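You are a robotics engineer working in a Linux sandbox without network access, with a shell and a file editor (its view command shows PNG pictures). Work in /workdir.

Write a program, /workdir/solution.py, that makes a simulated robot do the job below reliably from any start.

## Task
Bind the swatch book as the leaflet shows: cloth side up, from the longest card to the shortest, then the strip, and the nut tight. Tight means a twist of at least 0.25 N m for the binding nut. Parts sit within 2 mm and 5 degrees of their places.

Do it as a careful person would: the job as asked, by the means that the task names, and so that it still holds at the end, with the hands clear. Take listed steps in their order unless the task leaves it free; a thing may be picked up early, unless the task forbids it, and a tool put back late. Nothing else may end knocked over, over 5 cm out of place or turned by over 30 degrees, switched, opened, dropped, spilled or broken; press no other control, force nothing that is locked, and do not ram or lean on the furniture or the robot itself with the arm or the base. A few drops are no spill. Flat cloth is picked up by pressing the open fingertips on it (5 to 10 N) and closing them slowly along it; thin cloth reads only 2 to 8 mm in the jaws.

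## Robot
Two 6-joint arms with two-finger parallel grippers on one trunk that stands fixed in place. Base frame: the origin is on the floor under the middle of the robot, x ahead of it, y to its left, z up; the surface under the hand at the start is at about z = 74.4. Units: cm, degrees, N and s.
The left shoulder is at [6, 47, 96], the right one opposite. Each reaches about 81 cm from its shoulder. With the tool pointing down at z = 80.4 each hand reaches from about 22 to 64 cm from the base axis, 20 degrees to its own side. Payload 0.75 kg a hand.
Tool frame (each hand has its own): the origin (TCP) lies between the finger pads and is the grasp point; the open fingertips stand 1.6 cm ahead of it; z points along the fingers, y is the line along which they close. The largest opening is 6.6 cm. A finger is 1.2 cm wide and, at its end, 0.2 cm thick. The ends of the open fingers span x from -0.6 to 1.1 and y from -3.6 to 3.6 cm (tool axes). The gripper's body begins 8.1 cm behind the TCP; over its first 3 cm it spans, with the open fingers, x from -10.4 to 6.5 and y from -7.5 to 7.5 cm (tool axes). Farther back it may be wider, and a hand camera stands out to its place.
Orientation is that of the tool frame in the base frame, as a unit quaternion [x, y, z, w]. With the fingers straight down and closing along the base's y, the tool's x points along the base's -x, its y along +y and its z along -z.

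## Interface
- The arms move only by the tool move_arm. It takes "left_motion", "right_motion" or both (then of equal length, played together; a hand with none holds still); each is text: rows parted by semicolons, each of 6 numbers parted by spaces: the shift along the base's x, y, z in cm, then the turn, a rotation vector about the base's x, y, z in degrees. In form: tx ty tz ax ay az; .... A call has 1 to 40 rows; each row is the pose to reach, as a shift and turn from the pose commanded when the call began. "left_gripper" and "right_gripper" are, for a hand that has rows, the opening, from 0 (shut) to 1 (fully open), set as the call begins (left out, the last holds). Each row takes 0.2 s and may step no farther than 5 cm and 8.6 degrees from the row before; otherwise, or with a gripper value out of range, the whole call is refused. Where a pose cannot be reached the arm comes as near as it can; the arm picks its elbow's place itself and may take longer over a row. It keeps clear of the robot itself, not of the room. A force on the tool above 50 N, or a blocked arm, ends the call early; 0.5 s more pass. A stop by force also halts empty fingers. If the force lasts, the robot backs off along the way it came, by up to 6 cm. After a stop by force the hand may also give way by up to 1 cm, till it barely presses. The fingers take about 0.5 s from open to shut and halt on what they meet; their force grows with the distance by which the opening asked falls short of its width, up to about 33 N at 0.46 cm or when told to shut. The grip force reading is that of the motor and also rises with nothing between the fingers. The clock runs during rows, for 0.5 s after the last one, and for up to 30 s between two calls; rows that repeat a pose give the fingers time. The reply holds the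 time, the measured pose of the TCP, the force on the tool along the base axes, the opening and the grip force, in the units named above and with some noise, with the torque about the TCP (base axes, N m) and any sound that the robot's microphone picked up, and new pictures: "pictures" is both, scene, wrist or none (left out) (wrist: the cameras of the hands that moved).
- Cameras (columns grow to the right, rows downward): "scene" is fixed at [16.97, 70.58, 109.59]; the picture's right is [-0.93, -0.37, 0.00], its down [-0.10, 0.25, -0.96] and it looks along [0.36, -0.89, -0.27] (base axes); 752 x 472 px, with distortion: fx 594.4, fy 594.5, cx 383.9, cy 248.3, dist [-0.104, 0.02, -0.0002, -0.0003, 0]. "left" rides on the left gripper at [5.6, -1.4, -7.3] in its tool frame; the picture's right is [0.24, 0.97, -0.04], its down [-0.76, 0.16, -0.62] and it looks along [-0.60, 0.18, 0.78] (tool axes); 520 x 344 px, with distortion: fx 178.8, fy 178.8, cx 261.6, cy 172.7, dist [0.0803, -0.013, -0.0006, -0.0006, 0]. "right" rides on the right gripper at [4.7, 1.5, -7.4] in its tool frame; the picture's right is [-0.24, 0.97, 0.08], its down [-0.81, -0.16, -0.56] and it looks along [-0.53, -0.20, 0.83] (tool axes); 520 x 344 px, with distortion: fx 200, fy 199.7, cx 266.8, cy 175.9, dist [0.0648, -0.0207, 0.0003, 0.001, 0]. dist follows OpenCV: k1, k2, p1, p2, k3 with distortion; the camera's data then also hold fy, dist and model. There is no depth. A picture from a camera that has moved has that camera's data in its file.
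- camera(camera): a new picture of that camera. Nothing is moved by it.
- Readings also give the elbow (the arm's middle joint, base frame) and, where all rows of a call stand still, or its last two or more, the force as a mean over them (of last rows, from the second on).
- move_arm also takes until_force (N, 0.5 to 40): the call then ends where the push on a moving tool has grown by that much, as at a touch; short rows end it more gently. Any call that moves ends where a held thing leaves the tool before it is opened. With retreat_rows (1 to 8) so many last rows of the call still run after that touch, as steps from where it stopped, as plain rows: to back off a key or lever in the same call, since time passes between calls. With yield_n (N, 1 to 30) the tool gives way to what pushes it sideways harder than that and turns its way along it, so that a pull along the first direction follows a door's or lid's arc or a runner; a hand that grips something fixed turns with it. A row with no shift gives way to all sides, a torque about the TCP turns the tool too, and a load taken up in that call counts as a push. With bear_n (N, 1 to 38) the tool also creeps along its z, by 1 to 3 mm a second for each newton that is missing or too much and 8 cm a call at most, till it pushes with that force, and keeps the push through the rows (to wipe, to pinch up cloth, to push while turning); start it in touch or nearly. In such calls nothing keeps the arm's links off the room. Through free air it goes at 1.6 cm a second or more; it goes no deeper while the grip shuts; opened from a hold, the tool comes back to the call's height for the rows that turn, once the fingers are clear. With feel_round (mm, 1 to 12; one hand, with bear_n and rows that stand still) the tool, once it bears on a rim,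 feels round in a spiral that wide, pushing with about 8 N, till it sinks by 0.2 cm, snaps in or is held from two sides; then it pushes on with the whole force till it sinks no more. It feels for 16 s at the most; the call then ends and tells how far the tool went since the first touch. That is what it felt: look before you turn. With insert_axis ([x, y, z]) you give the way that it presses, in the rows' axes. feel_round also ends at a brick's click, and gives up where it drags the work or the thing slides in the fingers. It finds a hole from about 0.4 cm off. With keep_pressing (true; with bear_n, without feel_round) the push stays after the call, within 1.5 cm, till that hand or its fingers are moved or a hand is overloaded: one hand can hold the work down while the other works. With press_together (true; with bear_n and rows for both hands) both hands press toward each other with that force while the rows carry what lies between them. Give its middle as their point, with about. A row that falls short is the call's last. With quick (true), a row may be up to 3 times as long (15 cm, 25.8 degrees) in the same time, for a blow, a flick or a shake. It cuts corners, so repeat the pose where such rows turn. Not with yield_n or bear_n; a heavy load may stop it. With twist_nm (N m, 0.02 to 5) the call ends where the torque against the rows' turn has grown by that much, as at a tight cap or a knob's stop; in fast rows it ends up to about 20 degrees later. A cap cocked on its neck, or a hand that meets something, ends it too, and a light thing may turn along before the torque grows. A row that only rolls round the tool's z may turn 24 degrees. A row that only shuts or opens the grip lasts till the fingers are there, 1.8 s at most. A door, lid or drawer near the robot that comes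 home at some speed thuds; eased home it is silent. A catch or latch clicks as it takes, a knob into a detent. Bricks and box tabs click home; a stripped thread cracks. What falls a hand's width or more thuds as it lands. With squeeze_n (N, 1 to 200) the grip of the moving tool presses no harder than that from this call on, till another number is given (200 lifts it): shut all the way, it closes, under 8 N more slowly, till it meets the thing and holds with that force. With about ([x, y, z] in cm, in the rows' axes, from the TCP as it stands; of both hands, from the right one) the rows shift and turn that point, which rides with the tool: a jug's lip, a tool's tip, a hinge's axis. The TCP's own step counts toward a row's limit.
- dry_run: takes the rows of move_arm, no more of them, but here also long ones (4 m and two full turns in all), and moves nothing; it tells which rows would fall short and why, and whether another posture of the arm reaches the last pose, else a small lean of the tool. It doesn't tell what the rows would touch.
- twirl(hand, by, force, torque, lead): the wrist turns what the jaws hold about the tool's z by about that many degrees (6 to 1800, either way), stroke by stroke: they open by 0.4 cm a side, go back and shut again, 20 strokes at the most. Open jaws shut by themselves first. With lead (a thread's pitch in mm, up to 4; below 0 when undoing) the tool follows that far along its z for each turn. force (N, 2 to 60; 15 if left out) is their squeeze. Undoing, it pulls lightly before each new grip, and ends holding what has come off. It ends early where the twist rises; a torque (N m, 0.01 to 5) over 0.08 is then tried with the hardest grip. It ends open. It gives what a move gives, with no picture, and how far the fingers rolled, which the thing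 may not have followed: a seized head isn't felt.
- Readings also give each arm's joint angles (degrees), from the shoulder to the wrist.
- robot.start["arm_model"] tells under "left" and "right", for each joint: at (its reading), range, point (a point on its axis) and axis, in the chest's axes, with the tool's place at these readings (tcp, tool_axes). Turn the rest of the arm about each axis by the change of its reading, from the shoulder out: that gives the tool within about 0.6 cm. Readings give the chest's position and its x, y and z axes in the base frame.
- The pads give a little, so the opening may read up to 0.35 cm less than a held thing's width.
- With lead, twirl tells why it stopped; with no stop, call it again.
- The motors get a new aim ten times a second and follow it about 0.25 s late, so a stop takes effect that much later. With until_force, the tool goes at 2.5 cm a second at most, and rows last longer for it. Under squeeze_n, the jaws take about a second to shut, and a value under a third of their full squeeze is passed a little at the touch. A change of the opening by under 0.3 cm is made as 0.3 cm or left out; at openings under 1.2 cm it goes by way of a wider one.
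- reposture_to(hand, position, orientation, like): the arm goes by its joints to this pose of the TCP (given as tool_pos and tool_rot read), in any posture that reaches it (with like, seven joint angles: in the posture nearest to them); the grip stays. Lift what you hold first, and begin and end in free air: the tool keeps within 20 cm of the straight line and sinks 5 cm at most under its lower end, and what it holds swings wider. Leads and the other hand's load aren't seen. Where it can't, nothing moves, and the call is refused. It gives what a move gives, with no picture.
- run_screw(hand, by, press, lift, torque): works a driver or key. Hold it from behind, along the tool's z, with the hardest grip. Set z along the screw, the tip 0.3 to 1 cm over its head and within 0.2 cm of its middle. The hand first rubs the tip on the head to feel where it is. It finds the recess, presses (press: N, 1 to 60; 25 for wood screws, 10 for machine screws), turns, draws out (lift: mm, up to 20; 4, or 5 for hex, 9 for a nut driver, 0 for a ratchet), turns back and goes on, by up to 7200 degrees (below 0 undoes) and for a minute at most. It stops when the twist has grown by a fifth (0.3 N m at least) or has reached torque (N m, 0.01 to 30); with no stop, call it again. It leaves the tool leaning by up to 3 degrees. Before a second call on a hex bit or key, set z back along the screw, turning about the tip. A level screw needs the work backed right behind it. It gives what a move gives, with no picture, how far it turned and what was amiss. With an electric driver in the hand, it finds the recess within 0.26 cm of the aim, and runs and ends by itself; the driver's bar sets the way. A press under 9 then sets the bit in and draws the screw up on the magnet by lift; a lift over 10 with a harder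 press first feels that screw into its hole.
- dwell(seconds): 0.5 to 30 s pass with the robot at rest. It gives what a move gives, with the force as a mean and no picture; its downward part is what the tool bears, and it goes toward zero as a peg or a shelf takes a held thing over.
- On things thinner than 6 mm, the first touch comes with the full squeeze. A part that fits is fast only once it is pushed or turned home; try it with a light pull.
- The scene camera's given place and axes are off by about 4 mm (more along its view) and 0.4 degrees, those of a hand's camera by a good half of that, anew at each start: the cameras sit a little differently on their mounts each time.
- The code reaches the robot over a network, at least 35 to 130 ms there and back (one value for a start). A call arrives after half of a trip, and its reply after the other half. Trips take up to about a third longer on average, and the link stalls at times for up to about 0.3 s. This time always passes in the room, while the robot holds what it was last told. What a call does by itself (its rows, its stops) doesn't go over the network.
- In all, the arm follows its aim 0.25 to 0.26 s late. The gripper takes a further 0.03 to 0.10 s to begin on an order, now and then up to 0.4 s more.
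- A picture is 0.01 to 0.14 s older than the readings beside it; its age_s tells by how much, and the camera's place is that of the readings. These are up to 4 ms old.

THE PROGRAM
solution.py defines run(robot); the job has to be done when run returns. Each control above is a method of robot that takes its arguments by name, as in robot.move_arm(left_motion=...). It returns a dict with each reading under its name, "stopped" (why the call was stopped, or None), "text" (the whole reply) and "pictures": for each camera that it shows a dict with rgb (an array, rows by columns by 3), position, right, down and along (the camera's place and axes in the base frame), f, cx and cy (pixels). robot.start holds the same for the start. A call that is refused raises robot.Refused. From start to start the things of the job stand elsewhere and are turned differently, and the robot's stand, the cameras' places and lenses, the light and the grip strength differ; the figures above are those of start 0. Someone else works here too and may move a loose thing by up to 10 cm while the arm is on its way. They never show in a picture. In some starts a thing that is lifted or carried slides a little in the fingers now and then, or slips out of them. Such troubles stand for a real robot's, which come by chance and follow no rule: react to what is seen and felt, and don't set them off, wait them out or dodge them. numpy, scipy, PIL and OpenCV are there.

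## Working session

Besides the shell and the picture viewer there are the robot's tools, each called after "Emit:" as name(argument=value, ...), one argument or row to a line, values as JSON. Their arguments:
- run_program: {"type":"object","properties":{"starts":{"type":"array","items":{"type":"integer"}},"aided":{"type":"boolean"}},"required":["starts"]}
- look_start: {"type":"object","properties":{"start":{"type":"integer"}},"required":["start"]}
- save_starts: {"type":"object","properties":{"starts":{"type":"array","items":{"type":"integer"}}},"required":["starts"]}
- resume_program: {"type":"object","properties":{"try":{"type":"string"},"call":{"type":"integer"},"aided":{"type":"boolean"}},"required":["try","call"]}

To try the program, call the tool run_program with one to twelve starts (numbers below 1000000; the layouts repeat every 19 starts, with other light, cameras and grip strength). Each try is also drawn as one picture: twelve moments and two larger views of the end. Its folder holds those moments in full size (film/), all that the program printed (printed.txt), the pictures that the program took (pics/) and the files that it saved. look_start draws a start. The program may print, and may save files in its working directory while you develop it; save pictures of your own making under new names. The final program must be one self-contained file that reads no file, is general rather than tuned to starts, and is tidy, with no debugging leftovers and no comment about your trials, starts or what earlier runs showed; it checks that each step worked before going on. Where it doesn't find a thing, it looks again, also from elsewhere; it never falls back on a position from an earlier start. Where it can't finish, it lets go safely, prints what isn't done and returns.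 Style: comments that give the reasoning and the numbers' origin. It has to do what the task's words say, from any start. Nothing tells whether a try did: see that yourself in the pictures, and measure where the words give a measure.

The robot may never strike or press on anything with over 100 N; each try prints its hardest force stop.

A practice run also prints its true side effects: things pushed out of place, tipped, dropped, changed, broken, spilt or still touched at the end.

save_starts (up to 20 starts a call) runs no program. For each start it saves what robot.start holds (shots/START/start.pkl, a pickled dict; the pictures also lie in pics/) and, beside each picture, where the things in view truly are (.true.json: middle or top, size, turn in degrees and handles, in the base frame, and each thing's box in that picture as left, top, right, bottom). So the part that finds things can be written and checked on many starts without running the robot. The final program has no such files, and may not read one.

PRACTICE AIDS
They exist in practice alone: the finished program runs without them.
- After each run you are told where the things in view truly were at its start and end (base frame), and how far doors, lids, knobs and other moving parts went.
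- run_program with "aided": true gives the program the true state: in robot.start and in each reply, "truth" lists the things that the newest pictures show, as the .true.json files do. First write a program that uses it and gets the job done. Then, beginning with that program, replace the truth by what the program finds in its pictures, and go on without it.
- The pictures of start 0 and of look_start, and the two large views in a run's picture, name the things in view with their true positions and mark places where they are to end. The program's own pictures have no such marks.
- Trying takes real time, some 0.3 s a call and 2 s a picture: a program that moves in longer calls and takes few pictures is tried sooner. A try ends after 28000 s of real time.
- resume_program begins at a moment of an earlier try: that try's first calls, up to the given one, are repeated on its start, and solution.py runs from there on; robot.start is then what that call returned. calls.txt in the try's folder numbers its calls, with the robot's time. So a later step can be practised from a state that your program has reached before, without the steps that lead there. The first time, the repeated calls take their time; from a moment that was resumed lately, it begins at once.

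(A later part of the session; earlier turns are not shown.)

```bash
cd /workdir && cat dev/mk.sh dev/final.sh dev/sum.sh && wc -l src/*.py
```

```text
cd /workdir; cat src/p*.py dev/dbg.py "$@" dev/rec.py > solution.py
cd /workdir; cat src/p*.py | grep -v '#DBG$' > final.py; awk 'length>120{print "long line "FNR}' final.py; python3 -c "
import ast,builtins
t=ast.parse(open('final.py').read())
st={n.id for n in ast.walk(t) if isinstance(n,ast.Name) and isinstance(n.ctx,ast.Store)}|{n.name for n in ast.walk(t) if isinstance(n,(ast.FunctionDef,ast.ClassDef))}|{n.arg for n in ast.walk(t) if isinstance(n,ast.arg)}|{(a.asname or a.name) for n in ast.walk(t) if isinstance(n,(ast.Import,ast.ImportFrom)) for a in n.names}|{n.name for n in ast.walk(t) if isinstance(n,ast.ExceptHandler) and n.name}
ld={n.id for n in ast.walk(t) if isinstance(n,ast.Name) and isinstance(n.ctx,ast.Load)}
at={n.attr for n in ast.walk(t) if isinstance(n,ast.Attribute) and isinstance(n.ctx,ast.Load)}
print('undefined',ld-st-set(dir(builtins)),'unused',st-ld-at)
for f in ast.walk(t):
    if isinstance(f,ast.FunctionDef):
        s={n.id for n in ast.walk(f) if isinstance(n,ast.Name) and isinstance(n.ctx,ast.Store)}|{a.arg for a in f.args.args}; l={n.id for n in ast.walk(f) if isinstance(n,ast.Name) and isinstance(n.ctx,ast.Load)}
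        if s-l-{'_','self'}: print(f.name,'unused',s-l-{'_','self'})
"; wc -l final.py
# sum.sh RUN : one-line-per-part digest
for d in /workdir/runs/$1*; do echo "== $(basename $d)"; awk '
/ leg /{printf "\n%s %s %s", $1,$2,$3; if($1=="card")printf " %s",$4; lo=1}
/^ (track|hand|inspect)/{v=($1=="hand")?$(NF-1):$NF; if(v<.62) printf " {%s %s}",($1=="track"?$2:$1),v}
/^ hidden/{printf " H"} /^ peck/{printf " p"} /^ pull/{printf " pull"} /^ down/{if($3>.4)printf " STUCK"}
/^ seat/{gsub(/[][]/,""); printf " z%s",$4} /^hold/{printf "\nhold %s",$2} /^ press/{printf " pr"} /^ settled/{printf "S"} /^ spin/{printf "."} /^ twists/{printf "T"; t2=t1; t1=$0}
/^ nut over/{printf "\n%s\n%s\n%s",t2,t1,$0} /^(Trying|search|Stopped)/{printf "\n  !%s",substr($0,1,90)} /^call/{printf " @%s",$2} END{print ""}' $d/log.txt | sed 's/ leg//' | awk 'BEGIN{ORS=""} /^(card|strip|nut|back|hold)/{print " | " $0; next} NF{print "\n" $0} END{print "\n"}'; done
  141 src/p1.py
  181 src/p2.py
  137 src/p3.py
  252 src/p4.py
  288 src/p5.py
  262 src/p6.py
  620 src/p7.py
 1881 total
```

```bash
cd /workdir && sh dev/final.sh && cat src/p1.py src/p2.py
```

```text
undefined set() unused {'_'}
1844 final.py
"""Bind the swatch book: six cards from the longest to the shortest, then the strip, then the nut, tight.

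The holes leave about a millimetre round the post, while the arms' readings are off by millimetres and degrees. So:
1. Both hands photograph the table. The errors of the joints' readings are fitted so that these pictures agree.
2. The parts are found by their holes and measured by fitting their outlines to the pictures' edges.
3. The hands must thread nearly upright, which they can't do everywhere. A planner picks a place for the back, and for
   each part a hand, a grasp and, where need be, a stop on the table to take it anew.
4. Each part is measured in the hand together with the book, threaded, let go, and checked in new pictures.
5. One hand pins the book while the other runs the nut down. The wrist's torque tells when it is tight.
A step that fails frees the hand, looks for what may have moved, and is tried again.

Units are cm, radians, N and N m. Poses are 4 x 4 transforms, in the base frame unless said otherwise.
"""
import copy
from contextlib import suppress
from itertools import cycle

import cv2
import numpy as np
from scipy.optimize import least_squares
from scipy.spatial.transform import Rotation

DEG = np.pi / 180

# The hand in its tool frame, from the robot's description and its pictures.
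OPENING = 6.6  # the largest opening
TIP = 1.6  # how far the fingertips stand ahead of the TCP
PAD = .3  # the middle of the pads, which span x from -0.2 to 0.8
RAIL = 7.9  # the radius that the fingers' rail sweeps when the hand rolls
# Corners of one finger with its knuckle, with y counted from its inner face.
FINGER = np.array([[.6, 0, 1.6], [.6, .3, 1.6], [-.6, 0, 1.6], [-.6, .3, 1.6], [1.1, 2.2, -2.2], [1.3, 3.6, -3],
                   [1.3, 4.2, -4.3], [1.3, 3.5, -5.5], [-1.3, 4.2, -4.3], [-1.3, 3.5, -5.5], [1.3, 0, -6],
                   [-1.6, 0, -6], [-1.6, 0, -7.5], [1, 0, -7.5], [0, 3, -7.5]])
# Outermost points of the hand: knuckles, rail, motor block, camera and wrist.
HAND = np.array([[x, side * y, z] for side in (1, -1) for x, y, z in (
    (0, 5.5, -2.2), (0, 7.5, -4.3), (-2.5, 7.5, -7), (2.5, 7.5, -7), (-10.4, 2, -8.5), (-7, 2, -8.5),
    (-10.4, 2, -13.5), (6.5, 2, -6.5), (5, 2.5, -14), (0, 5.5, -14))])

# The room. The table's height is the description's and only a first guess; the cameras tell the true one.
TABLE_GUESS = 74.4
REST = 1.5  # about how high the cards lie on their rests
MAP_LOW, MAP_HIGH = np.array([8, -65]), np.array([88, 65])  # the corners of all that the arms can reach ahead
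PLATFORM = np.array([19, 84.5])  # front and top (x, z) of the robot's own platform, and the 1 cm that the arm keeps off

# The kit at scale 1, measured in pictures. All its parts are larger or smaller alike; the back tells the scale.
CARD_LENGTHS = (16.5, 14.5, 12.5, 10.5, 8.5, 6.5)
THICK = {'back': .4, 'card': .3, 'strip': .8, 'nut': 1.4}
HEAD, HALF = 1.3, 2.8  # cards and strip: from the holes to the near end, and half the width
CLOTH, RIM = -1.35, .15  # where the cloth begins behind the holes, and the white rim beside it
HOLES = ((0, .33), (1.9, .23), (-1.9, .23))  # y and radius
BACK_HEAD, BACK_LENGTH, BACK_HALF = 1.9, 18.4, 3.4
POST_HEIGHT, POST_WIDTH, PIN_HEIGHT = 3.8, .55, 2.6  # the threaded post and the two pins beside it
NUT_RADIUS, NUT_WHEEL, NUT_MIDDLE = 1.22, .88, .54  # the knurled wheel's radius, height and middle below the top
COLLAR = .68  # the radius of the collar under the wheel
CATCH, PITCH = .45, .1  # how far the nut slides down the post before the thread takes it, and its way for each turn
ORDER = ['card %d' % (i + 1) for i in range(len(CARD_LENGTHS))] + ['strip', 'nut']


class Failed(Exception):
    """A step that did not work and may be tried again."""


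class Lost(Failed):
    """A part that is not seen where it should be."""

    def __init__(self, part):
        super().__init__('the %s is not where it was' % part.name)


class Hopeless(Exception):
    """A reason to give up."""


# ---------------------------------------------------------------------------------------------------------------------
# Poses

def pose(shift=(0, 0, 0), turn=(0, 0, 0)):
    """The transform of a shift and a rotation vector."""
    T = np.eye(4)
    T[:3, :3] = cv2.Rodrigues(np.array(turn, float))[0]
    T[:3, 3] = shift
    return T


def at(x=0., y=0., z=0., yaw=0.):
    return pose((x, y, z), (0, 0, yaw))


def pitch(angle):
    return pose(turn=(0, angle, 0))


DOWN = pitch(np.pi)  # the fingers straight down, the camera toward -x
FLIP = pose(turn=(np.pi, 0, 0))  # the fingers straight down, the camera toward +x


def inv(T):
    return np.linalg.inv(T)


def apply(T, points):
    """Transform points. A stack of transforms gives a stack of point sets."""
    shift = T[..., None, :3, 3] if T.ndim > 2 else T[:3, 3]
    return np.asarray(points, float) @ T[..., :3, :3].swapaxes(-1, -2) + shift


def rotvec(T):
    return Rotation.from_matrix(T[:3, :3]).as_rotvec()


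def yaw_of(T):
    return np.arctan2(-T[0, 1], T[1, 1])


def tilt_of(T):
    return np.arccos(np.clip(T[..., 2, 2], -1, 1))


def fallen(T):
    return tilt_of(T) > 60 * DEG


def level(T):
    return at(*T[:3, 3], yaw_of(T))


def squared(T):
    """A lying part's tilt is measured to about 3 degrees: less than 4 is taken as none."""
    return level(T) if tilt_of(T) < 4 * DEG else T


def wrap(angle):
    return (angle + np.pi) % (2 * np.pi) - np.pi


def norm(v):
    return np.linalg.norm(v, axis=-1)


def unit(v):
    return v / (norm(v)[..., None] + 1e-9)


# ---------------------------------------------------------------------------------------------------------------------
# The arms

class Arm:
    """One arm: its kinematics, the errors of its readings, and moves that allow for its soft joints.

    The joints are waist, shoulder, elbow, forearm roll, wrist bend and wrist roll. `reading` is the tool's pose as
    read, `tool` where it truly is, and `aim` the pose last commanded, from which the rows of a call count.
    """

    # Half of each joint's dead band: it starts to move only when its aim leads it by about this much.
    FRICTION = np.array([.3, .72, .42, .1, .1, .32]) * DEG

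    def __init__(self, robot, name):
        self.robot, self.name = robot, name
        self.side = 1 if name == 'left' else -1
        # The model lists seven joints, of which the third stands fixed.
        model = robot.start['arm_model'][name]
        points = np.array(model['point'])
        self.limits = np.delete(model['range'], 2, axis=0) * DEG
        self.shoulder = np.round(points[1] + robot.start['chest position'], 1)
        self.upper, self.fore = norm(points[3] - points[1]), norm(points[5] - points[3])
        self.hand = norm(model['tcp'] - points[5])
        # The upper arm is cranked: it leans by a fixed angle more than the shoulder reads.
        elbow, outward = points[3] - points[1], unit((points[5] - points[1])[:2])
        self.crank = np.arctan2(elbow[:2] @ outward, elbow[2]) - model['at'][1] * DEG
        # Errors to be found by calibration: joint zeros (6), camera in the tool (3), foot of the arm (3).
        self.errors = np.zeros(12)
        self.friction, self.drift = self.FRICTION.copy(), np.zeros(6)
        self.read(robot.start)
        self.aim, self.balance = self.reading, np.ones(3, np.float32)
        picture = robot.start['pictures'][name]
        axes = np.array([picture['right'], picture['down'], picture['along']]).T
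        self.mount = inv(self.reading) @ pose(picture['position'], rotvec(axes))

    def forward(self, q):
        return (at(*self.shoulder, q[0]) @ pitch(q[1] + self.crank) @ at(z=self.upper)
                @ pitch(q[2] - self.crank) @ at(z=self.fore, yaw=q[3])
                @ pitch(q[4]) @ at(z=self.hand, yaw=q[5]))

    def wrist(self, T):
        """The way from the shoulder to the wrist."""
        return T[..., :3, 3] - self.hand * T[..., :3, 2] - self.shoulder

    def inverse(self, T, least_bend=0.):
        """The joints for a pose or a stack of poses, with the elbow up."""
        w = self.wrist(T).reshape(-1, 3)
        bend = np.arccos(np.clip((norm(w) ** 2 - self.upper ** 2 - self.fore ** 2) / (2 * self.upper * self.fore),
                                 -1, np.cos(least_bend)))
        waist = np.arctan2(w[:, 1], w[:, 0])
        rise = (np.arctan2(norm(w[:, :2]), w[:, 2])
                - np.arctan2(self.fore * np.sin(bend), self.upper + self.fore * np.cos(bend)))
        M = Rotation.from_euler('ZY', np.c_[waist, rise + bend]).inv().as_matrix() @ T.reshape(-1, 4, 4)[:, :3, :3]
        q = np.c_[waist, rise - self.crank, bend + self.crank, np.arctan2(M[:, 1, 2], M[:, 0, 2]),
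                  tilt_of(M), np.arctan2(M[:, 2, 1], -M[:, 2, 0])]
        return q.reshape(*T.shape[:-2], 6)

    def true_pose(self, q):
        return at(*self.errors[9:]) @ self.forward(q + self.errors[:6])

    def joints_for(self, T):
        """The joints' readings that put the tool truly at a pose."""
        q = self.inverse(at(*-self.errors[9:]) @ T, self.least_bend) - self.errors[:6]
        q[..., 5] = wrap(q[..., 5])
        return q

    @property
    def least_bend(self):
        """Fully stretched, the arm can't be steered along its length. This bend costs only 0.5 cm of reach."""
        return 14 * DEG + max(self.errors[2], 0)

    @property
    def tool(self):
        return self.true_pose(self.q)

    def strain(self, T):
        """A cost of true poses: 0 with 3 cm to spare, 3 at the end of the reach or of a joint, steep beyond."""
        reach = (self.upper + self.fore) * np.cos(self.least_bend / 2)
        spare = reach - norm(self.wrist(T) - self.errors[9:])
        q = self.joints_for(T)
        degrees_per_cm = [3, 1.2, 3, 3, 3, 4]
        play = np.minimum(q - self.limits[:, 0], self.limits[:, 1] - q) / DEG / degrees_per_cm
        spare = np.minimum(spare, play.min(-1) - 1)
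        return np.maximum(3 - spare, 0) ** 2 / 3 + 50 * np.maximum(-spare, 0)

    def read(self, reply):
        self.reply = reply
        self.reading = pose(reply[self.name + '_tool_pos'],
                            Rotation.from_quat(reply[self.name + '_tool_rot']).as_rotvec())
        # The pose is given more finely than the joints' angles are.
        self.q = self.inverse(self.reading)
        self.width = reply[self.name + '_gripper_width']

    def sag(self, q):
        """The lead that shoulder and elbow need to carry the arm: 1.35 degrees at a lever of 55 cm, and 0.5."""
        lever = self.upper * np.sin(q[1] + self.crank) + self.fore * np.sin(q[1] + q[2])
        return np.array([0, -1.35 * lever / 55, -.5, 0, 0, 0]) * DEG + self.drift

    def reposture(self, T):
        """Go by the joints to a pose as read. After it the arm's aim is known exactly."""
        self.read(self.robot.reposture_to(hand=self.name, position=T[:3, 3].tolist(),
                                          orientation=Rotation.from_matrix(T[:3, :3]).as_quat().tolist()))
        self.aim = T

    def send(self, aims, opening=None, **options):
        """One call of move_arm, through these aims. A stop, as when the load slips out, fails the step."""
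        rows = [np.r_[T[:3, 3] - self.aim[:3, 3], rotvec(T @ inv(self.aim)) / DEG] for T in aims]
        options[self.name + '_motion'] = '; '.join(' '.join('%.4f' % v for v in row) for row in rows)
        if opening is not None:
            options[self.name + '_gripper'] = float(np.clip(opening / OPENING, 0, 1))
        self.read(self.robot.move_arm(**options))
        self.aim = aims[-1]
        if self.reply['stopped']:
            self.aim = self.forward(self.q + self.sag(self.q))
            raise Failed(self.reply['stopped'])

    def move(self, goal, step=3., learn=True, **options):
        """Move the joints evenly to a true pose, each led by its friction and its load.

        `step` is the most that a row may shift. With `learn`, for free air only, the miss improves the leads.
        """
        end = np.clip(self.joints_for(goal), self.limits[:, 0] + DEG, self.limits[:, 1] - DEG)
        start, way = self.q, end - self.q
        sense = np.clip(way / (.08 * DEG), -1, 1)
        lead = sense * self.friction
        # A row may step 5 cm and 8.6 degrees at most. The last one is short, so that the arm doesn't overshoot.
        marks = [self.forward(start + way * s) for s in np.linspace(0, 1, 9)]
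        count = 8 * max(max(norm(b[:3, 3] - a[:3, 3]) / step, norm(rotvec(b @ inv(a))) / (8 * DEG))
                        for a, b in zip(marks, marks[1:]))
        shares = np.linspace(0, 1, int(count) + 2)
        if count > 1:
            shares = np.r_[shares[:-1], 1 - .3 * shares[1], 1]
        aims = [self.forward(q + lead + self.sag(q)) for q in start + shares[:, None] * way]
        slack = aims[0][:3, 3] - self.aim[:3, 3]
        aims[:0] = [at(*slack * s) @ self.aim for s in np.linspace(0, 1, int(norm(slack) / 4) + 2)[1:-1]]
        for i in range(0, len(aims), 20):
            self.send(aims[i:i + 20], **options)
        if learn:
            miss = np.clip(end - self.q, -.5 * DEG, .5 * DEG)
            self.drift += .15 * miss
            self.friction = np.clip(self.friction + .05 * miss * sense, .6 * self.FRICTION, 1.5 * self.FRICTION)

    def settle(self, goal, within, tries=5):
        """Each move ends a millimetre or so off, by chance: repeat it till the readings are near enough."""
        for _ in range(tries):
            self.move(goal, step=1)
            if np.all(np.abs(apply(inv(goal), self.tool[:3, 3])) < within):
                break

    def relax(self):
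        """Take back the lead, so that friction holds every joint against the aim's noise."""
        self.send([self.forward(self.q + self.sag(self.q))])

    def swing(self, goal, **options):
        """A long move. It goes by stages, so that the hand turns about the vertical and its load stays level."""
        start, way, tool = self.q, self.joints_for(goal) - self.q, self.tool
        turn = way[0] - way[5]
        turn += wrap(yaw_of(goal @ inv(tool)) - turn)
        lean = rotvec(inv(at(yaw=turn) @ tool) @ goal)
        for s in np.linspace(0, 1, int(np.abs(way).max() / (50 * DEG)) + 2)[1:-1]:
            T = at(yaw=s * turn) @ tool @ pose(turn=s * lean)
            T[:3, 3] += self.wrist(self.true_pose(start + s * way)) - self.wrist(T)
            T[2, 3] = max(T[2, 3], min(tool[2, 3], goal[2, 3]))  # a hand that straightens on the way would dip
            self.move(T, **options)
        self.move(goal, **options)

    def roll(self, angle):
        """Turn the hand about its own axis, in rows of under 24 degrees. Returns the torque about that axis."""
        self.send([self.aim @ at(yaw=a) for a in np.linspace(0, angle, int(abs(angle) / (23 * DEG)) + 2)[1:]])
        return abs(self.reply[self.name + '_wrist_torque'] @ self.reading[:3, 2])

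    def grip(self, opening, rows=3, **options):
        """Set the opening (None keeps it) and stand still for some rows of 0.2 s."""
        self.send([self.aim] * rows, opening, **options)

    def look(self):
        """A picture is a little older than its readings, so it is taken after a row that stands still."""
        self.send([self.aim], pictures='wrist')
        return View(self, self.reply['pictures'][self.name])
```

```bash
cd /workdir && cat src/p3.py src/p4.py
```

```text
# ---------------------------------------------------------------------------------------------------------------------
# Pictures and calibration

MAP_RES = 8  # cells per cm of a picture drawn from above: about the cameras' detail at 25 cm
# How large the arms' errors may be, in the order of Arm.errors. The description puts the tool some millimetres and
# degrees off, which points to the wrist's joints. The camera's place in the hand is known by then, from the fingers.
ERROR_SPREAD = np.r_[np.array([1, 1, 1, 3, 2, 3]) * DEG, .03, .03, .03, .3, .3, .3]


def grid(low, high, z, res):
    x, y = np.meshgrid(np.arange(low[0], high[0], 1 / res), np.arange(low[1], high[1], 1 / res), indexing='ij')
    return np.dstack([x, y, np.full_like(x, z)])


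class View:
    """A hand camera's picture, placed by the arm's calibration. `free` marks the pixels that nothing near hides."""

    def __init__(self, arm, picture):
        self.arm, self.q, self.rgb = arm, arm.q, picture['rgb']
        self.focal = np.array([picture['f'], picture['fy']])
        self.centre = np.array([picture['cx'], picture['cy']])
        self.dist = np.array(picture['dist'], float)
        self.smooth = cv2.GaussianBlur(self.rgb.astype(np.float32), (0, 0), .7) * arm.balance
        self.free = np.pad(np.ones(np.subtract(self.rgb.shape[:2], 6), np.uint8), 3)
        self.place()
        for side in (-1, 1):
            self.hide(apply(self.tool, (FINGER + [0, arm.width / 2, 0]) * [1, side, 1]), 5)

    def place(self):
        self.tool = self.arm.true_pose(self.q)
        self.camera = self.tool @ at(*self.arm.errors[6:9]) @ self.arm.mount
        self.eye = self.camera[:3, 3]

    def hide(self, corners, margin):
        """Rule out what lies behind a convex body, and a margin of pixels round it."""
        points = np.concatenate([s * corners[:, None] + (1 - s) * corners for s in (0, .2, .35, .5)]).reshape(-1, 3)
        ahead = (points - self.eye) @ self.camera[:3, 2] > .3
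        if ahead.any():
            hull = cv2.convexHull(self.project(points[ahead]).round().astype(np.int32))
            cv2.fillConvexPoly(self.free, hull, 0)
            cv2.polylines(self.free, [hull], True, 0, 2 * margin)

    def project(self, points):
        """OpenCV's lens model, capped so that points far outside the picture don't fold back into it."""
        local = (points - self.eye) @ self.camera[:3, :3]
        x = local[..., :2] / np.maximum(local[..., 2:], .05)
        r2 = np.minimum((x * x).sum(-1, keepdims=True), 3.)
        k = self.dist
        skew = 2 * k[2:4] * x[..., :1] * x[..., 1:] + k[3:1:-1] * (r2 + 2 * x * x)
        return (x * (1 + k[0] * r2 + k[1] * r2 ** 2) + np.clip(skew, -.05, .05)) * self.focal + self.centre

    def sees(self, points):
        """Which points are in free view. The picture's corners, over 58 degrees off its axis, are left out."""
        pixel = np.clip(self.project(points), 0, np.subtract(self.free.shape[::-1], 1)).round().astype(int)
        return (self.free[pixel[..., 1], pixel[..., 0]] > 0) & (unit(points - self.eye) @ self.camera[:3, 2] > .53)

    def rays(self, pixels):
        """Directions of pixels in the camera's own axes."""
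        K = np.array([[self.focal[0], 0, self.centre[0]], [0, self.focal[1], self.centre[1]], [0, 0, 1]])
        until = (cv2.TERM_CRITERIA_COUNT + cv2.TERM_CRITERIA_EPS, 30, 1e-6)
        x = cv2.undistortPointsIter(np.array(pixels, float).reshape(-1, 1, 2), K, self.dist, None, None, until)
        return unit(np.c_[x[:, 0], np.ones(len(x))])

    def colours(self, points):
        pixels = self.project(points).astype(np.float32)
        found = cv2.remap(self.smooth, pixels.reshape(len(pixels), -1, 2), None, cv2.INTER_LINEAR,
                          borderMode=cv2.BORDER_REPLICATE)
        return found.reshape(points.shape)

    def from_above(self, z, slant):
        """The picture drawn onto the level z, out to `slant` times the camera's height: colours, validity, places."""
        radius = (self.eye[2] - z) * np.sqrt(slant ** 2 - 1)
        low = np.maximum(np.floor(self.eye[:2] - radius), MAP_LOW)
        high = np.minimum(np.ceil(self.eye[:2] + radius), MAP_HIGH)
        points = grid(low, high, z, MAP_RES)
        valid = self.sees(points) & (norm(points[..., :2] - self.eye[:2]) < radius)
        return self.colours(points), valid, points


def match_views(views, z):
    """Features seen twice, as rows (view, view, ray, ray). Drawn from above, all views look alike."""
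    sift, features, rows = cv2.SIFT_create(contrastThreshold=.015), [], []
    for index, view in enumerate(views):
        image, valid, points = view.from_above(z, 2.6)
        keys, marks = sift.detectAndCompute(cv2.cvtColor(image, cv2.COLOR_RGB2GRAY).astype(np.uint8),
                                            cv2.erode(valid.astype(np.uint8), np.ones((7, 7))))
        if len(keys) > 1:
            places = points[0, 0] + np.array([(k.pt[1], k.pt[0], 0) for k in keys]) / MAP_RES
            features.append((index, places, view.rays(view.project(places)), marks,
                             np.array([k.angle * DEG for k in keys]), np.array([k.size for k in keys])))
    for n, (i, places, rays, marks, angles, sizes) in enumerate(features):
        for j, places2, rays2, marks2, angles2, _ in features[:n]:
            gap = np.sqrt(np.abs((marks ** 2).sum(1)[:, None] + (marks2 ** 2).sum(1) - 2 * marks @ marks2.T))
            # Two cameras, each 6 degrees off, see a point 40 cm away up to 8 cm apart.
            gap[(norm(places[:, None] - places2) > 8) | (np.abs(wrap(angles[:, None] - angles2)) > 30 * DEG)] = 999
            best, ranked = gap.argmin(1), np.sort(gap, 1)
            # Lowe's ratio test. Blobs over 2 cm have no sharp place.
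            clear = (ranked[:, 0] < 220) & (ranked[:, 0] < .75 * ranked[:, 1]) & (sizes < 2 * MAP_RES)
            rows += [(i, j, *rays[k], *rays2[best[k]]) for k in np.nonzero(clear)[0]]
    return np.array(rows)


def calibrate(arms, views, matches):
    """Find the arms' errors that make the rays of matched features meet. Returns the points where they do."""
    i, j = matches[:, :2].T.astype(int)
    readings = np.array([v.arm.forward(v.q)[:3, 3] for v in views])
    spread, first = np.tile(ERROR_SPREAD, len(arms)), np.concatenate([arm.errors for arm in arms])
    focal = np.mean([v.focal for v in views])

    def rays(errors):
        for arm, values in zip(arms, errors.reshape(len(arms), -1)):
            arm.errors = values.copy()
        for view in views:
            view.place()
        T = np.array([v.camera for v in views])
        return (np.einsum('nij,nj->ni', T[i, :3, :3], matches[:, 2:5]), T[i, :3, 3],
                np.einsum('nij,nj->ni', T[j, :3, :3], matches[:, 5:8]), T[j, :3, 3] - T[i, :3, 3])

    def misses(x, soft):
        a, _, b, base = rays(first + x * spread)
        # Sampson's distance under Cauchy's loss, so that false matches count little.
        pixels = focal * (np.cross(a, b) * base).sum(1) / np.sqrt(norm(np.cross(a, base)) ** 2
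                                                                  + norm(np.cross(b, base)) ** 2 + .1)
        # Rays alone would let the whole scene drift. On the whole the tool is where it is read, within 1 cm.
        off = np.array([v.tool[:3, 3] for v in views]) - readings
        return np.r_[np.sign(pixels) * np.sqrt(np.log1p((pixels / soft) ** 2)), x, off.ravel()]

    x = np.zeros(len(spread))
    for soft in (8, 2, .7):
        x = least_squares(misses, x, args=(soft,), max_nfev=12).x
    a, eye, b, base = rays(first + x * spread)
    across = np.cross(a, b)
    meet = (norm(across) > .15) & (np.abs((unit(across) * base).sum(1)) < .25)
    depth = (np.cross(base, b) * across).sum(1) / (norm(across) ** 2 + 1e-9)
    return (eye + a * depth[:, None])[meet]


# ---------------------------------------------------------------------------------------------------------------------
# Measuring the parts by their edges

# An edge point is a row: place (3), direction (3), outward normal (3) and the mix of colour channels (3) that gets
# brighter along the normal. Green and blue set white off from every cloth; all zero stands for any change of colour.
WHITER, BRIGHTER, ANY = np.array([0, .5, .5]), np.ones(3) / 3, np.zeros(3)
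TABLE_GREY = 170  # the brightness that the table is scaled to, which leaves room for white
GLARE = .02  # blur shifts an edge by about this much toward its darker side
GLANCING = .35  # the sine of the flattest view that still shows the nut's hole
FOUND = .36  # the least share of a part's edges that shows it is there; clutter alone gives up to about 0.25
LYING = [.5, .5, .03, .004, .004, .05]  # the spread of a part that may have slid on the table, but not tipped
SCATTER = np.random.default_rng(0).normal(0, 1.7, (2500, 6))  # poses to be tried, in spreads; a few pixels apart


def line(a, b, normal, mix, step=.25):
    a, b = np.array(a, float), np.array(b, float)
    count = max(3, int(norm(b - a) / step))
    return np.c_[np.linspace(a, b, count + 2)[1:-1], np.tile(np.r_[unit(b - a), normal, mix], (count, 1))]


def circle(centre, radius, mix, count=12):
    angles = np.arange(count) * 2 * np.pi / count
    out = np.c_[np.cos(angles), np.sin(angles), 0 * angles]
    return np.c_[centre + radius * out, np.cross([0, 0, 1], out), out, np.tile(mix, (count, 1))]


def rectangle(back, front, half, mix):
    return np.r_[line([front, -half, 0], [front, half, 0], [1, 0, 0], mix),
                 line([back, -half, 0], [back, half, 0], [-1, 0, 0], mix),
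                 line([back, half, 0], [front, half, 0], [0, 1, 0], mix),
                 line([back, -half, 0], [front, -half, 0], [0, -1, 0], mix)]


def silhouette(edges, eye, depth):
    """Where a side face is in view, the outline runs along its lower edge."""
    facing = ((eye - edges[:, :3]) * edges[:, 6:9]).sum(1) > 0
    edges[facing, 2] -= depth
    return edges


def nut_outline(eye):
    """A nut that has fallen may be seen from any side. From beside it, the wheel's flanks and the collar show too."""
    slope, side = unit(eye + [0, 0, NUT_MIDDLE])[2], unit(np.cross([0, 0, 1], eye))
    depth = np.copysign(NUT_WHEEL, slope)
    edges = [silhouette(circle([0, 0, depth / 2 - NUT_MIDDLE], NUT_RADIUS - GLARE, ANY, 36), eye, depth)]
    if abs(slope) < .6:
        edges += [line(NUT_RADIUS * out, NUT_RADIUS * out - [0, 0, 2 * NUT_MIDDLE], out, ANY) for out in (side, -side)]
    if abs(slope) < GLANCING:
        collar = circle([0, 0, -THICK['nut']], COLLAR, ANY, 24)
        edges.append(collar[collar[:, 6:9] @ unit(eye) * np.sign(slope) > .2])
    return np.concatenate(edges)


def steepness(change, mix):
    return np.where(mix.any(-1), (change * mix).sum(-1), norm(change) / np.sqrt(3))


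def find_edges(view, T, edges, radius):
    """Search `radius` pixels across each edge point for a near and steep change of colour.

    Returns the points' places, the pixels per cm of their shift, their misses in pixels, and weights.
    """
    places = apply(T, edges[:, :3])
    if not len(edges):
        return places, places, places[:, 0], places[:, 0]
    pixels = view.project(places)
    slope = np.stack([(view.project(places + .01 * e) - pixels) / .01 for e in np.eye(3)], 1)
    along = unit(np.einsum('ni,nij->nj', edges[:, 3:6] @ T[:3, :3].T, slope))
    across = along[:, ::-1] * [1, -1]
    across *= np.sign(np.einsum('ni,nij,nj->n', edges[:, 6:9] @ T[:3, :3].T, slope, across))[:, None]
    steps = np.arange(-radius - 1, radius + 1.01, .5)
    probes = pixels[:, None] + steps[:, None] * across[:, None]
    profile = sum(cv2.remap(view.smooth, (probes + s * along[:, None]).astype(np.float32), None, cv2.INTER_CUBIC,
                            borderMode=cv2.BORDER_REPLICATE) for s in (-.7, .7)) / 2
    rise = steepness(profile[:, 2:] - profile[:, :-2], edges[:, None, 9:])
    peak = (rise[:, 1:-1] >= rise[:, 2:]) & (rise[:, 1:-1] > rise[:, :-2])
    merit = np.sqrt(np.maximum(peak * rise[:, 1:-1], 0)) * np.exp(-.5 * (steps[2:-2] / radius) ** 2)
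    k, n = merit.argmax(1), np.arange(len(places))
    # A parabola through three samples places the edge between them. A rise under 1.5 grey levels is grain.
    before, top, after = rise[n, k], rise[n, k + 1], rise[n, k + 2]
    miss = steps[k + 2] + np.clip(.25 * (before - after) / np.minimum(before - 2 * top + after, -1e-6), -.5, .5)
    weight = np.clip((top * peak[n, k] - 1.5) / 6, 0, 1)
    return places, np.einsum('nij,nj->ni', slope, across), miss, weight


def fit(T, model, views, spread, radii=(6, 4, 3, 2, 2), anchor=None):
    """Move a body's pose till its edges lie on the pictures' edges.

    `spread` tells how far it may plausibly shift (3), turn (3) and grow (1), in the axes of `anchor`.
    Each of the `radii` is one round of search and robust least squares.
    Returns the pose, the growth, and the share of the visible edge points that were found.
    """
    anchor = level(T) if anchor is None else anchor
    start, x, prior = inv(anchor) @ T, np.zeros(7), 1 / np.square(spread)
    for radius in radii:
        rows, misses, weights, crosswise = [], [], [], []
        for view in views:
            edges = model(apply(inv(T), view.eye))
            edges[:, :3] *= 1 + x[6]
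            edges = edges[view.sees(apply(T, edges[:, :3]))]
            places, slope, miss, weight = find_edges(view, T, edges, radius)
            local = slope @ anchor[:3, :3]
            rows.append(np.c_[local, np.cross(apply(inv(anchor), places) - x[:3], local),
                              ((places - T[:3, 3]) * slope).sum(1)])
            misses.append(miss)
            weights.append(weight)
            crosswise.append(np.abs(edges[:, 6]) > .7)
        A, miss, weight, cross = map(np.concatenate, (rows, misses, weights, crosswise))
        step = np.zeros(7)
        for soft in (radius, radius / 2, radius / 4):
            w = weight / (1 + ((miss - A @ step) / soft) ** 2) / radius
            step = np.linalg.solve(A.T @ (A * w[:, None]) + np.diag(prior), A.T @ (miss * w) - prior * x)
        x += step
        T = anchor @ pose(x[:3], x[3:6]) @ start
    # A long part that has slid along itself still shows its sides, so its few cross edges count as much as they do.
    found = weight * (np.abs(miss - A @ step) < 1.)
    share = np.sqrt(np.prod([(found[group].sum() + 1) / (group.sum() + 2) for group in (cross, ~cross)]))
    return T, x[6], share * min(len(found) / 20, 1)  # a few points prove little


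def likely_moves(part, T, views, spread, anchor, count=5):
    """Of the SCATTER of the anchor, those few distinct poses that put the part's edges on the most contrast."""
    moved = np.tile(np.eye(4), (len(SCATTER), 1, 1))
    moved[:, :3, 3] = SCATTER[:, :3] * spread[:3]
    moved[:, :3, :3] = Rotation.from_rotvec(SCATTER[:, 3:] * spread[3:]).as_matrix()
    moved = anchor @ moved
    poses, score = moved @ inv(anchor) @ T, np.zeros(len(moved))
    for view in views:
        edges = part.edges(apply(inv(T), view.eye))
        edges = edges[view.sees(apply(T, edges[:, :3]))]
        if len(edges):
            places, _, normals, mix = np.split(edges[::len(edges) // 60 + 1], 4, axis=1)
            step = normals * norm(apply(T, places) - view.eye)[:, None] * 2.5 / view.focal[0]  # 2.5 pixels
            change = view.colours(apply(poses, places + step)) - view.colours(apply(poses, places - step))
            score += np.clip(steepness(change, mix) / 20, 0, 1).sum(1)
    corners = part.corners(poses)
    for _ in range(count):
        best = score.argmax()
        yield moved[best]
        score[norm(corners - corners[best]).mean(1) < .3] = -1


def refit(part, T, views, spread, anchor=None):
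    """Fit a part near a pose, and from likely poses farther off unless nearly all its edges are found at once.

    Returns the best pose and its share of edges. The nearest fit is given up only for a clearly better one.
    """
    anchor = level(T) if anchor is None else anchor

    def fit_from(start):
        return fit(start @ inv(anchor) @ T, part.edges, views, spread + [1e-5], (5, 3, 2, 2), start)[::2]

    fits = [fit_from(anchor)]
    if fits[0][1] < .8:
        fits += map(fit_from, likely_moves(part, T, views, spread, anchor))
    return max(fits, key=lambda f: f[1] + .06 * (f is fits[0]))


class Part:
    """A part of the book. Its frame T lies on its top face at the middle hole, with x toward the head."""

    def __init__(self, kind, scale, T, length=None):
        self.kind, self.scale, self.T = kind, scale, T
        self.length = length or {'back': BACK_LENGTH, 'strip': 2 * HEAD, 'nut': 2 * NUT_RADIUS}[kind]
        self.name = 'card %d' % (CARD_LENGTHS.index(length) + 1) if kind == 'card' else kind
        self.held = None  # its pose in the tool frame, while it is in a hand
        self.snags = []  # places where fingers failed to take it
        self.layers = []  # for the back: the parts that are on it
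        self.height = 0.  # of its top over the back's, in the bound book
        self.colour = None

    def outline(self, eye):
        """The edges, but for the holes, as seen from a point of the part's frame."""
        eye = eye / self.scale
        if self.kind == 'back':
            edges = silhouette(rectangle(BACK_HEAD - BACK_LENGTH, BACK_HEAD, BACK_HALF, BRIGHTER), eye, THICK['back'])
        elif self.kind == 'nut':
            edges = nut_outline(eye)
        elif self.kind == 'strip':
            edges = silhouette(rectangle(GLARE - HEAD, HEAD - GLARE, HALF - GLARE, ANY), eye, THICK['strip'])
        else:
            tail, half = HEAD - self.length, HALF - RIM
            edges = silhouette(rectangle(tail - GLARE, HEAD + GLARE, HALF + GLARE, -WHITER), eye, THICK['card'] / 2)
            # In the hand's shadow the white head may be darker than what lies behind it. So may a pale cloth, whose
            # border hardly shows on the white card.
            pale = self.colour is not None and self.colour @ WHITER > .9 * TABLE_GREY
            edges[pale | (edges[:, 0] > CLOTH), 9:] = ANY
            if not pale:
                edges = np.r_[edges, line([CLOTH, -half, 0], [CLOTH, half, 0], [1, 0, 0], WHITER),
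                              line([tail + .5, half, 0], [CLOTH, half, 0], [0, 1, 0], WHITER),
                              line([tail + .5, -half, 0], [CLOTH, -half, 0], [0, -1, 0], WHITER)]
        edges[:, :3] *= self.scale
        return edges

    def edges(self, eye):
        """All edges in view. The back's include those of the layers on it, which hide one another."""
        edges = self.outline(eye)
        for layer in self.layers:
            rays = (eye - edges[:, :3]) / (eye[2] - edges[:, 2:3])
            crossings = [edges[:, :3] + share * (layer.height - edges[:, 2:3]) * rays for share in (0, .5, 1)]
            own = layer.outline(eye - [0, 0, layer.height])
            own[:, 2] += layer.height
            edges = np.r_[edges[layer.gap(crossings, np.eye(4)).min(0) > .1], own]
        holes = {'back': [], 'nut': HOLES[:1] if abs(unit(eye)[2]) > GLANCING else []}.get(self.kind, HOLES)
        z = (-.1 if eye[2] > 0 else .1 - self.thick) * (self.kind == 'nut')  # the nut's is countersunk at both ends
        for y, radius in holes:
            edges = np.r_[edges, circle([0, y * self.scale, z], radius * self.scale, BRIGHTER)]
        return edges

    @property
    def stack(self):
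        return sum(layer.thick for layer in self.layers)

    @property
    def thick(self):
        return THICK[self.kind] * self.scale

    @property
    def half(self):
        return {'back': BACK_HALF, 'nut': NUT_RADIUS}.get(self.kind, HALF) * self.scale

    @property
    def head(self):
        return {'back': BACK_HEAD, 'nut': NUT_RADIUS}.get(self.kind, HEAD) * self.scale

    @property
    def tail(self):
        return self.head - self.length * self.scale

    def gap(self, points, T=None):
        """How far points lie outside the outline, seen from above."""
        local = apply(inv(level(self.T if T is None else T)), points)
        return np.max([local[..., 0] - self.head, self.tail - local[..., 0], np.abs(local[..., 1]) - self.half], 0)

    def corners(self, T=None):
        box = [[x, y, z] for x in (self.head, self.tail) for y in (self.half, -self.half) for z in (0, -self.thick)]
        return apply(self.T if T is None else T, box)


def find_fingers(arm, views):
    """Find how the camera truly sits in the hand: in the mean of many pictures only the open fingers stay sharp."""
    # Three edges of an open fingertip, as the camera sees it: from, to and outward normal (tool axes).
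    outline = (([.79, 3.31, 1.58], [-.2, 3.32, 1.58], [0, -1, 0]), ([-.2, 3.32, 1.58], [-.47, 3.32, 0], [0, -1, 0]),
               ([.79, 3.31, 1.58], [1, 3.9, .6], [1, 0, 1]))
    edges = np.concatenate([line(a * m, b * m, n * m, BRIGHTER, .15)
                            for m in np.array([[1, 1, 1], [1, -1, 1]]) for a, b, n in outline])
    mean = copy.copy(views[0])
    mean.smooth, mean.free = np.mean([v.smooth for v in views], 0), np.ones_like(mean.free)
    T = fit(mean.tool, lambda eye: edges.copy(), [mean], [1, 1, 1] + [1e-5] * 4, (14, 10, 6, 4, 2, 2), mean.tool)[0]
    arm.errors[6:9] -= apply(inv(mean.tool), T[:3, 3])
```

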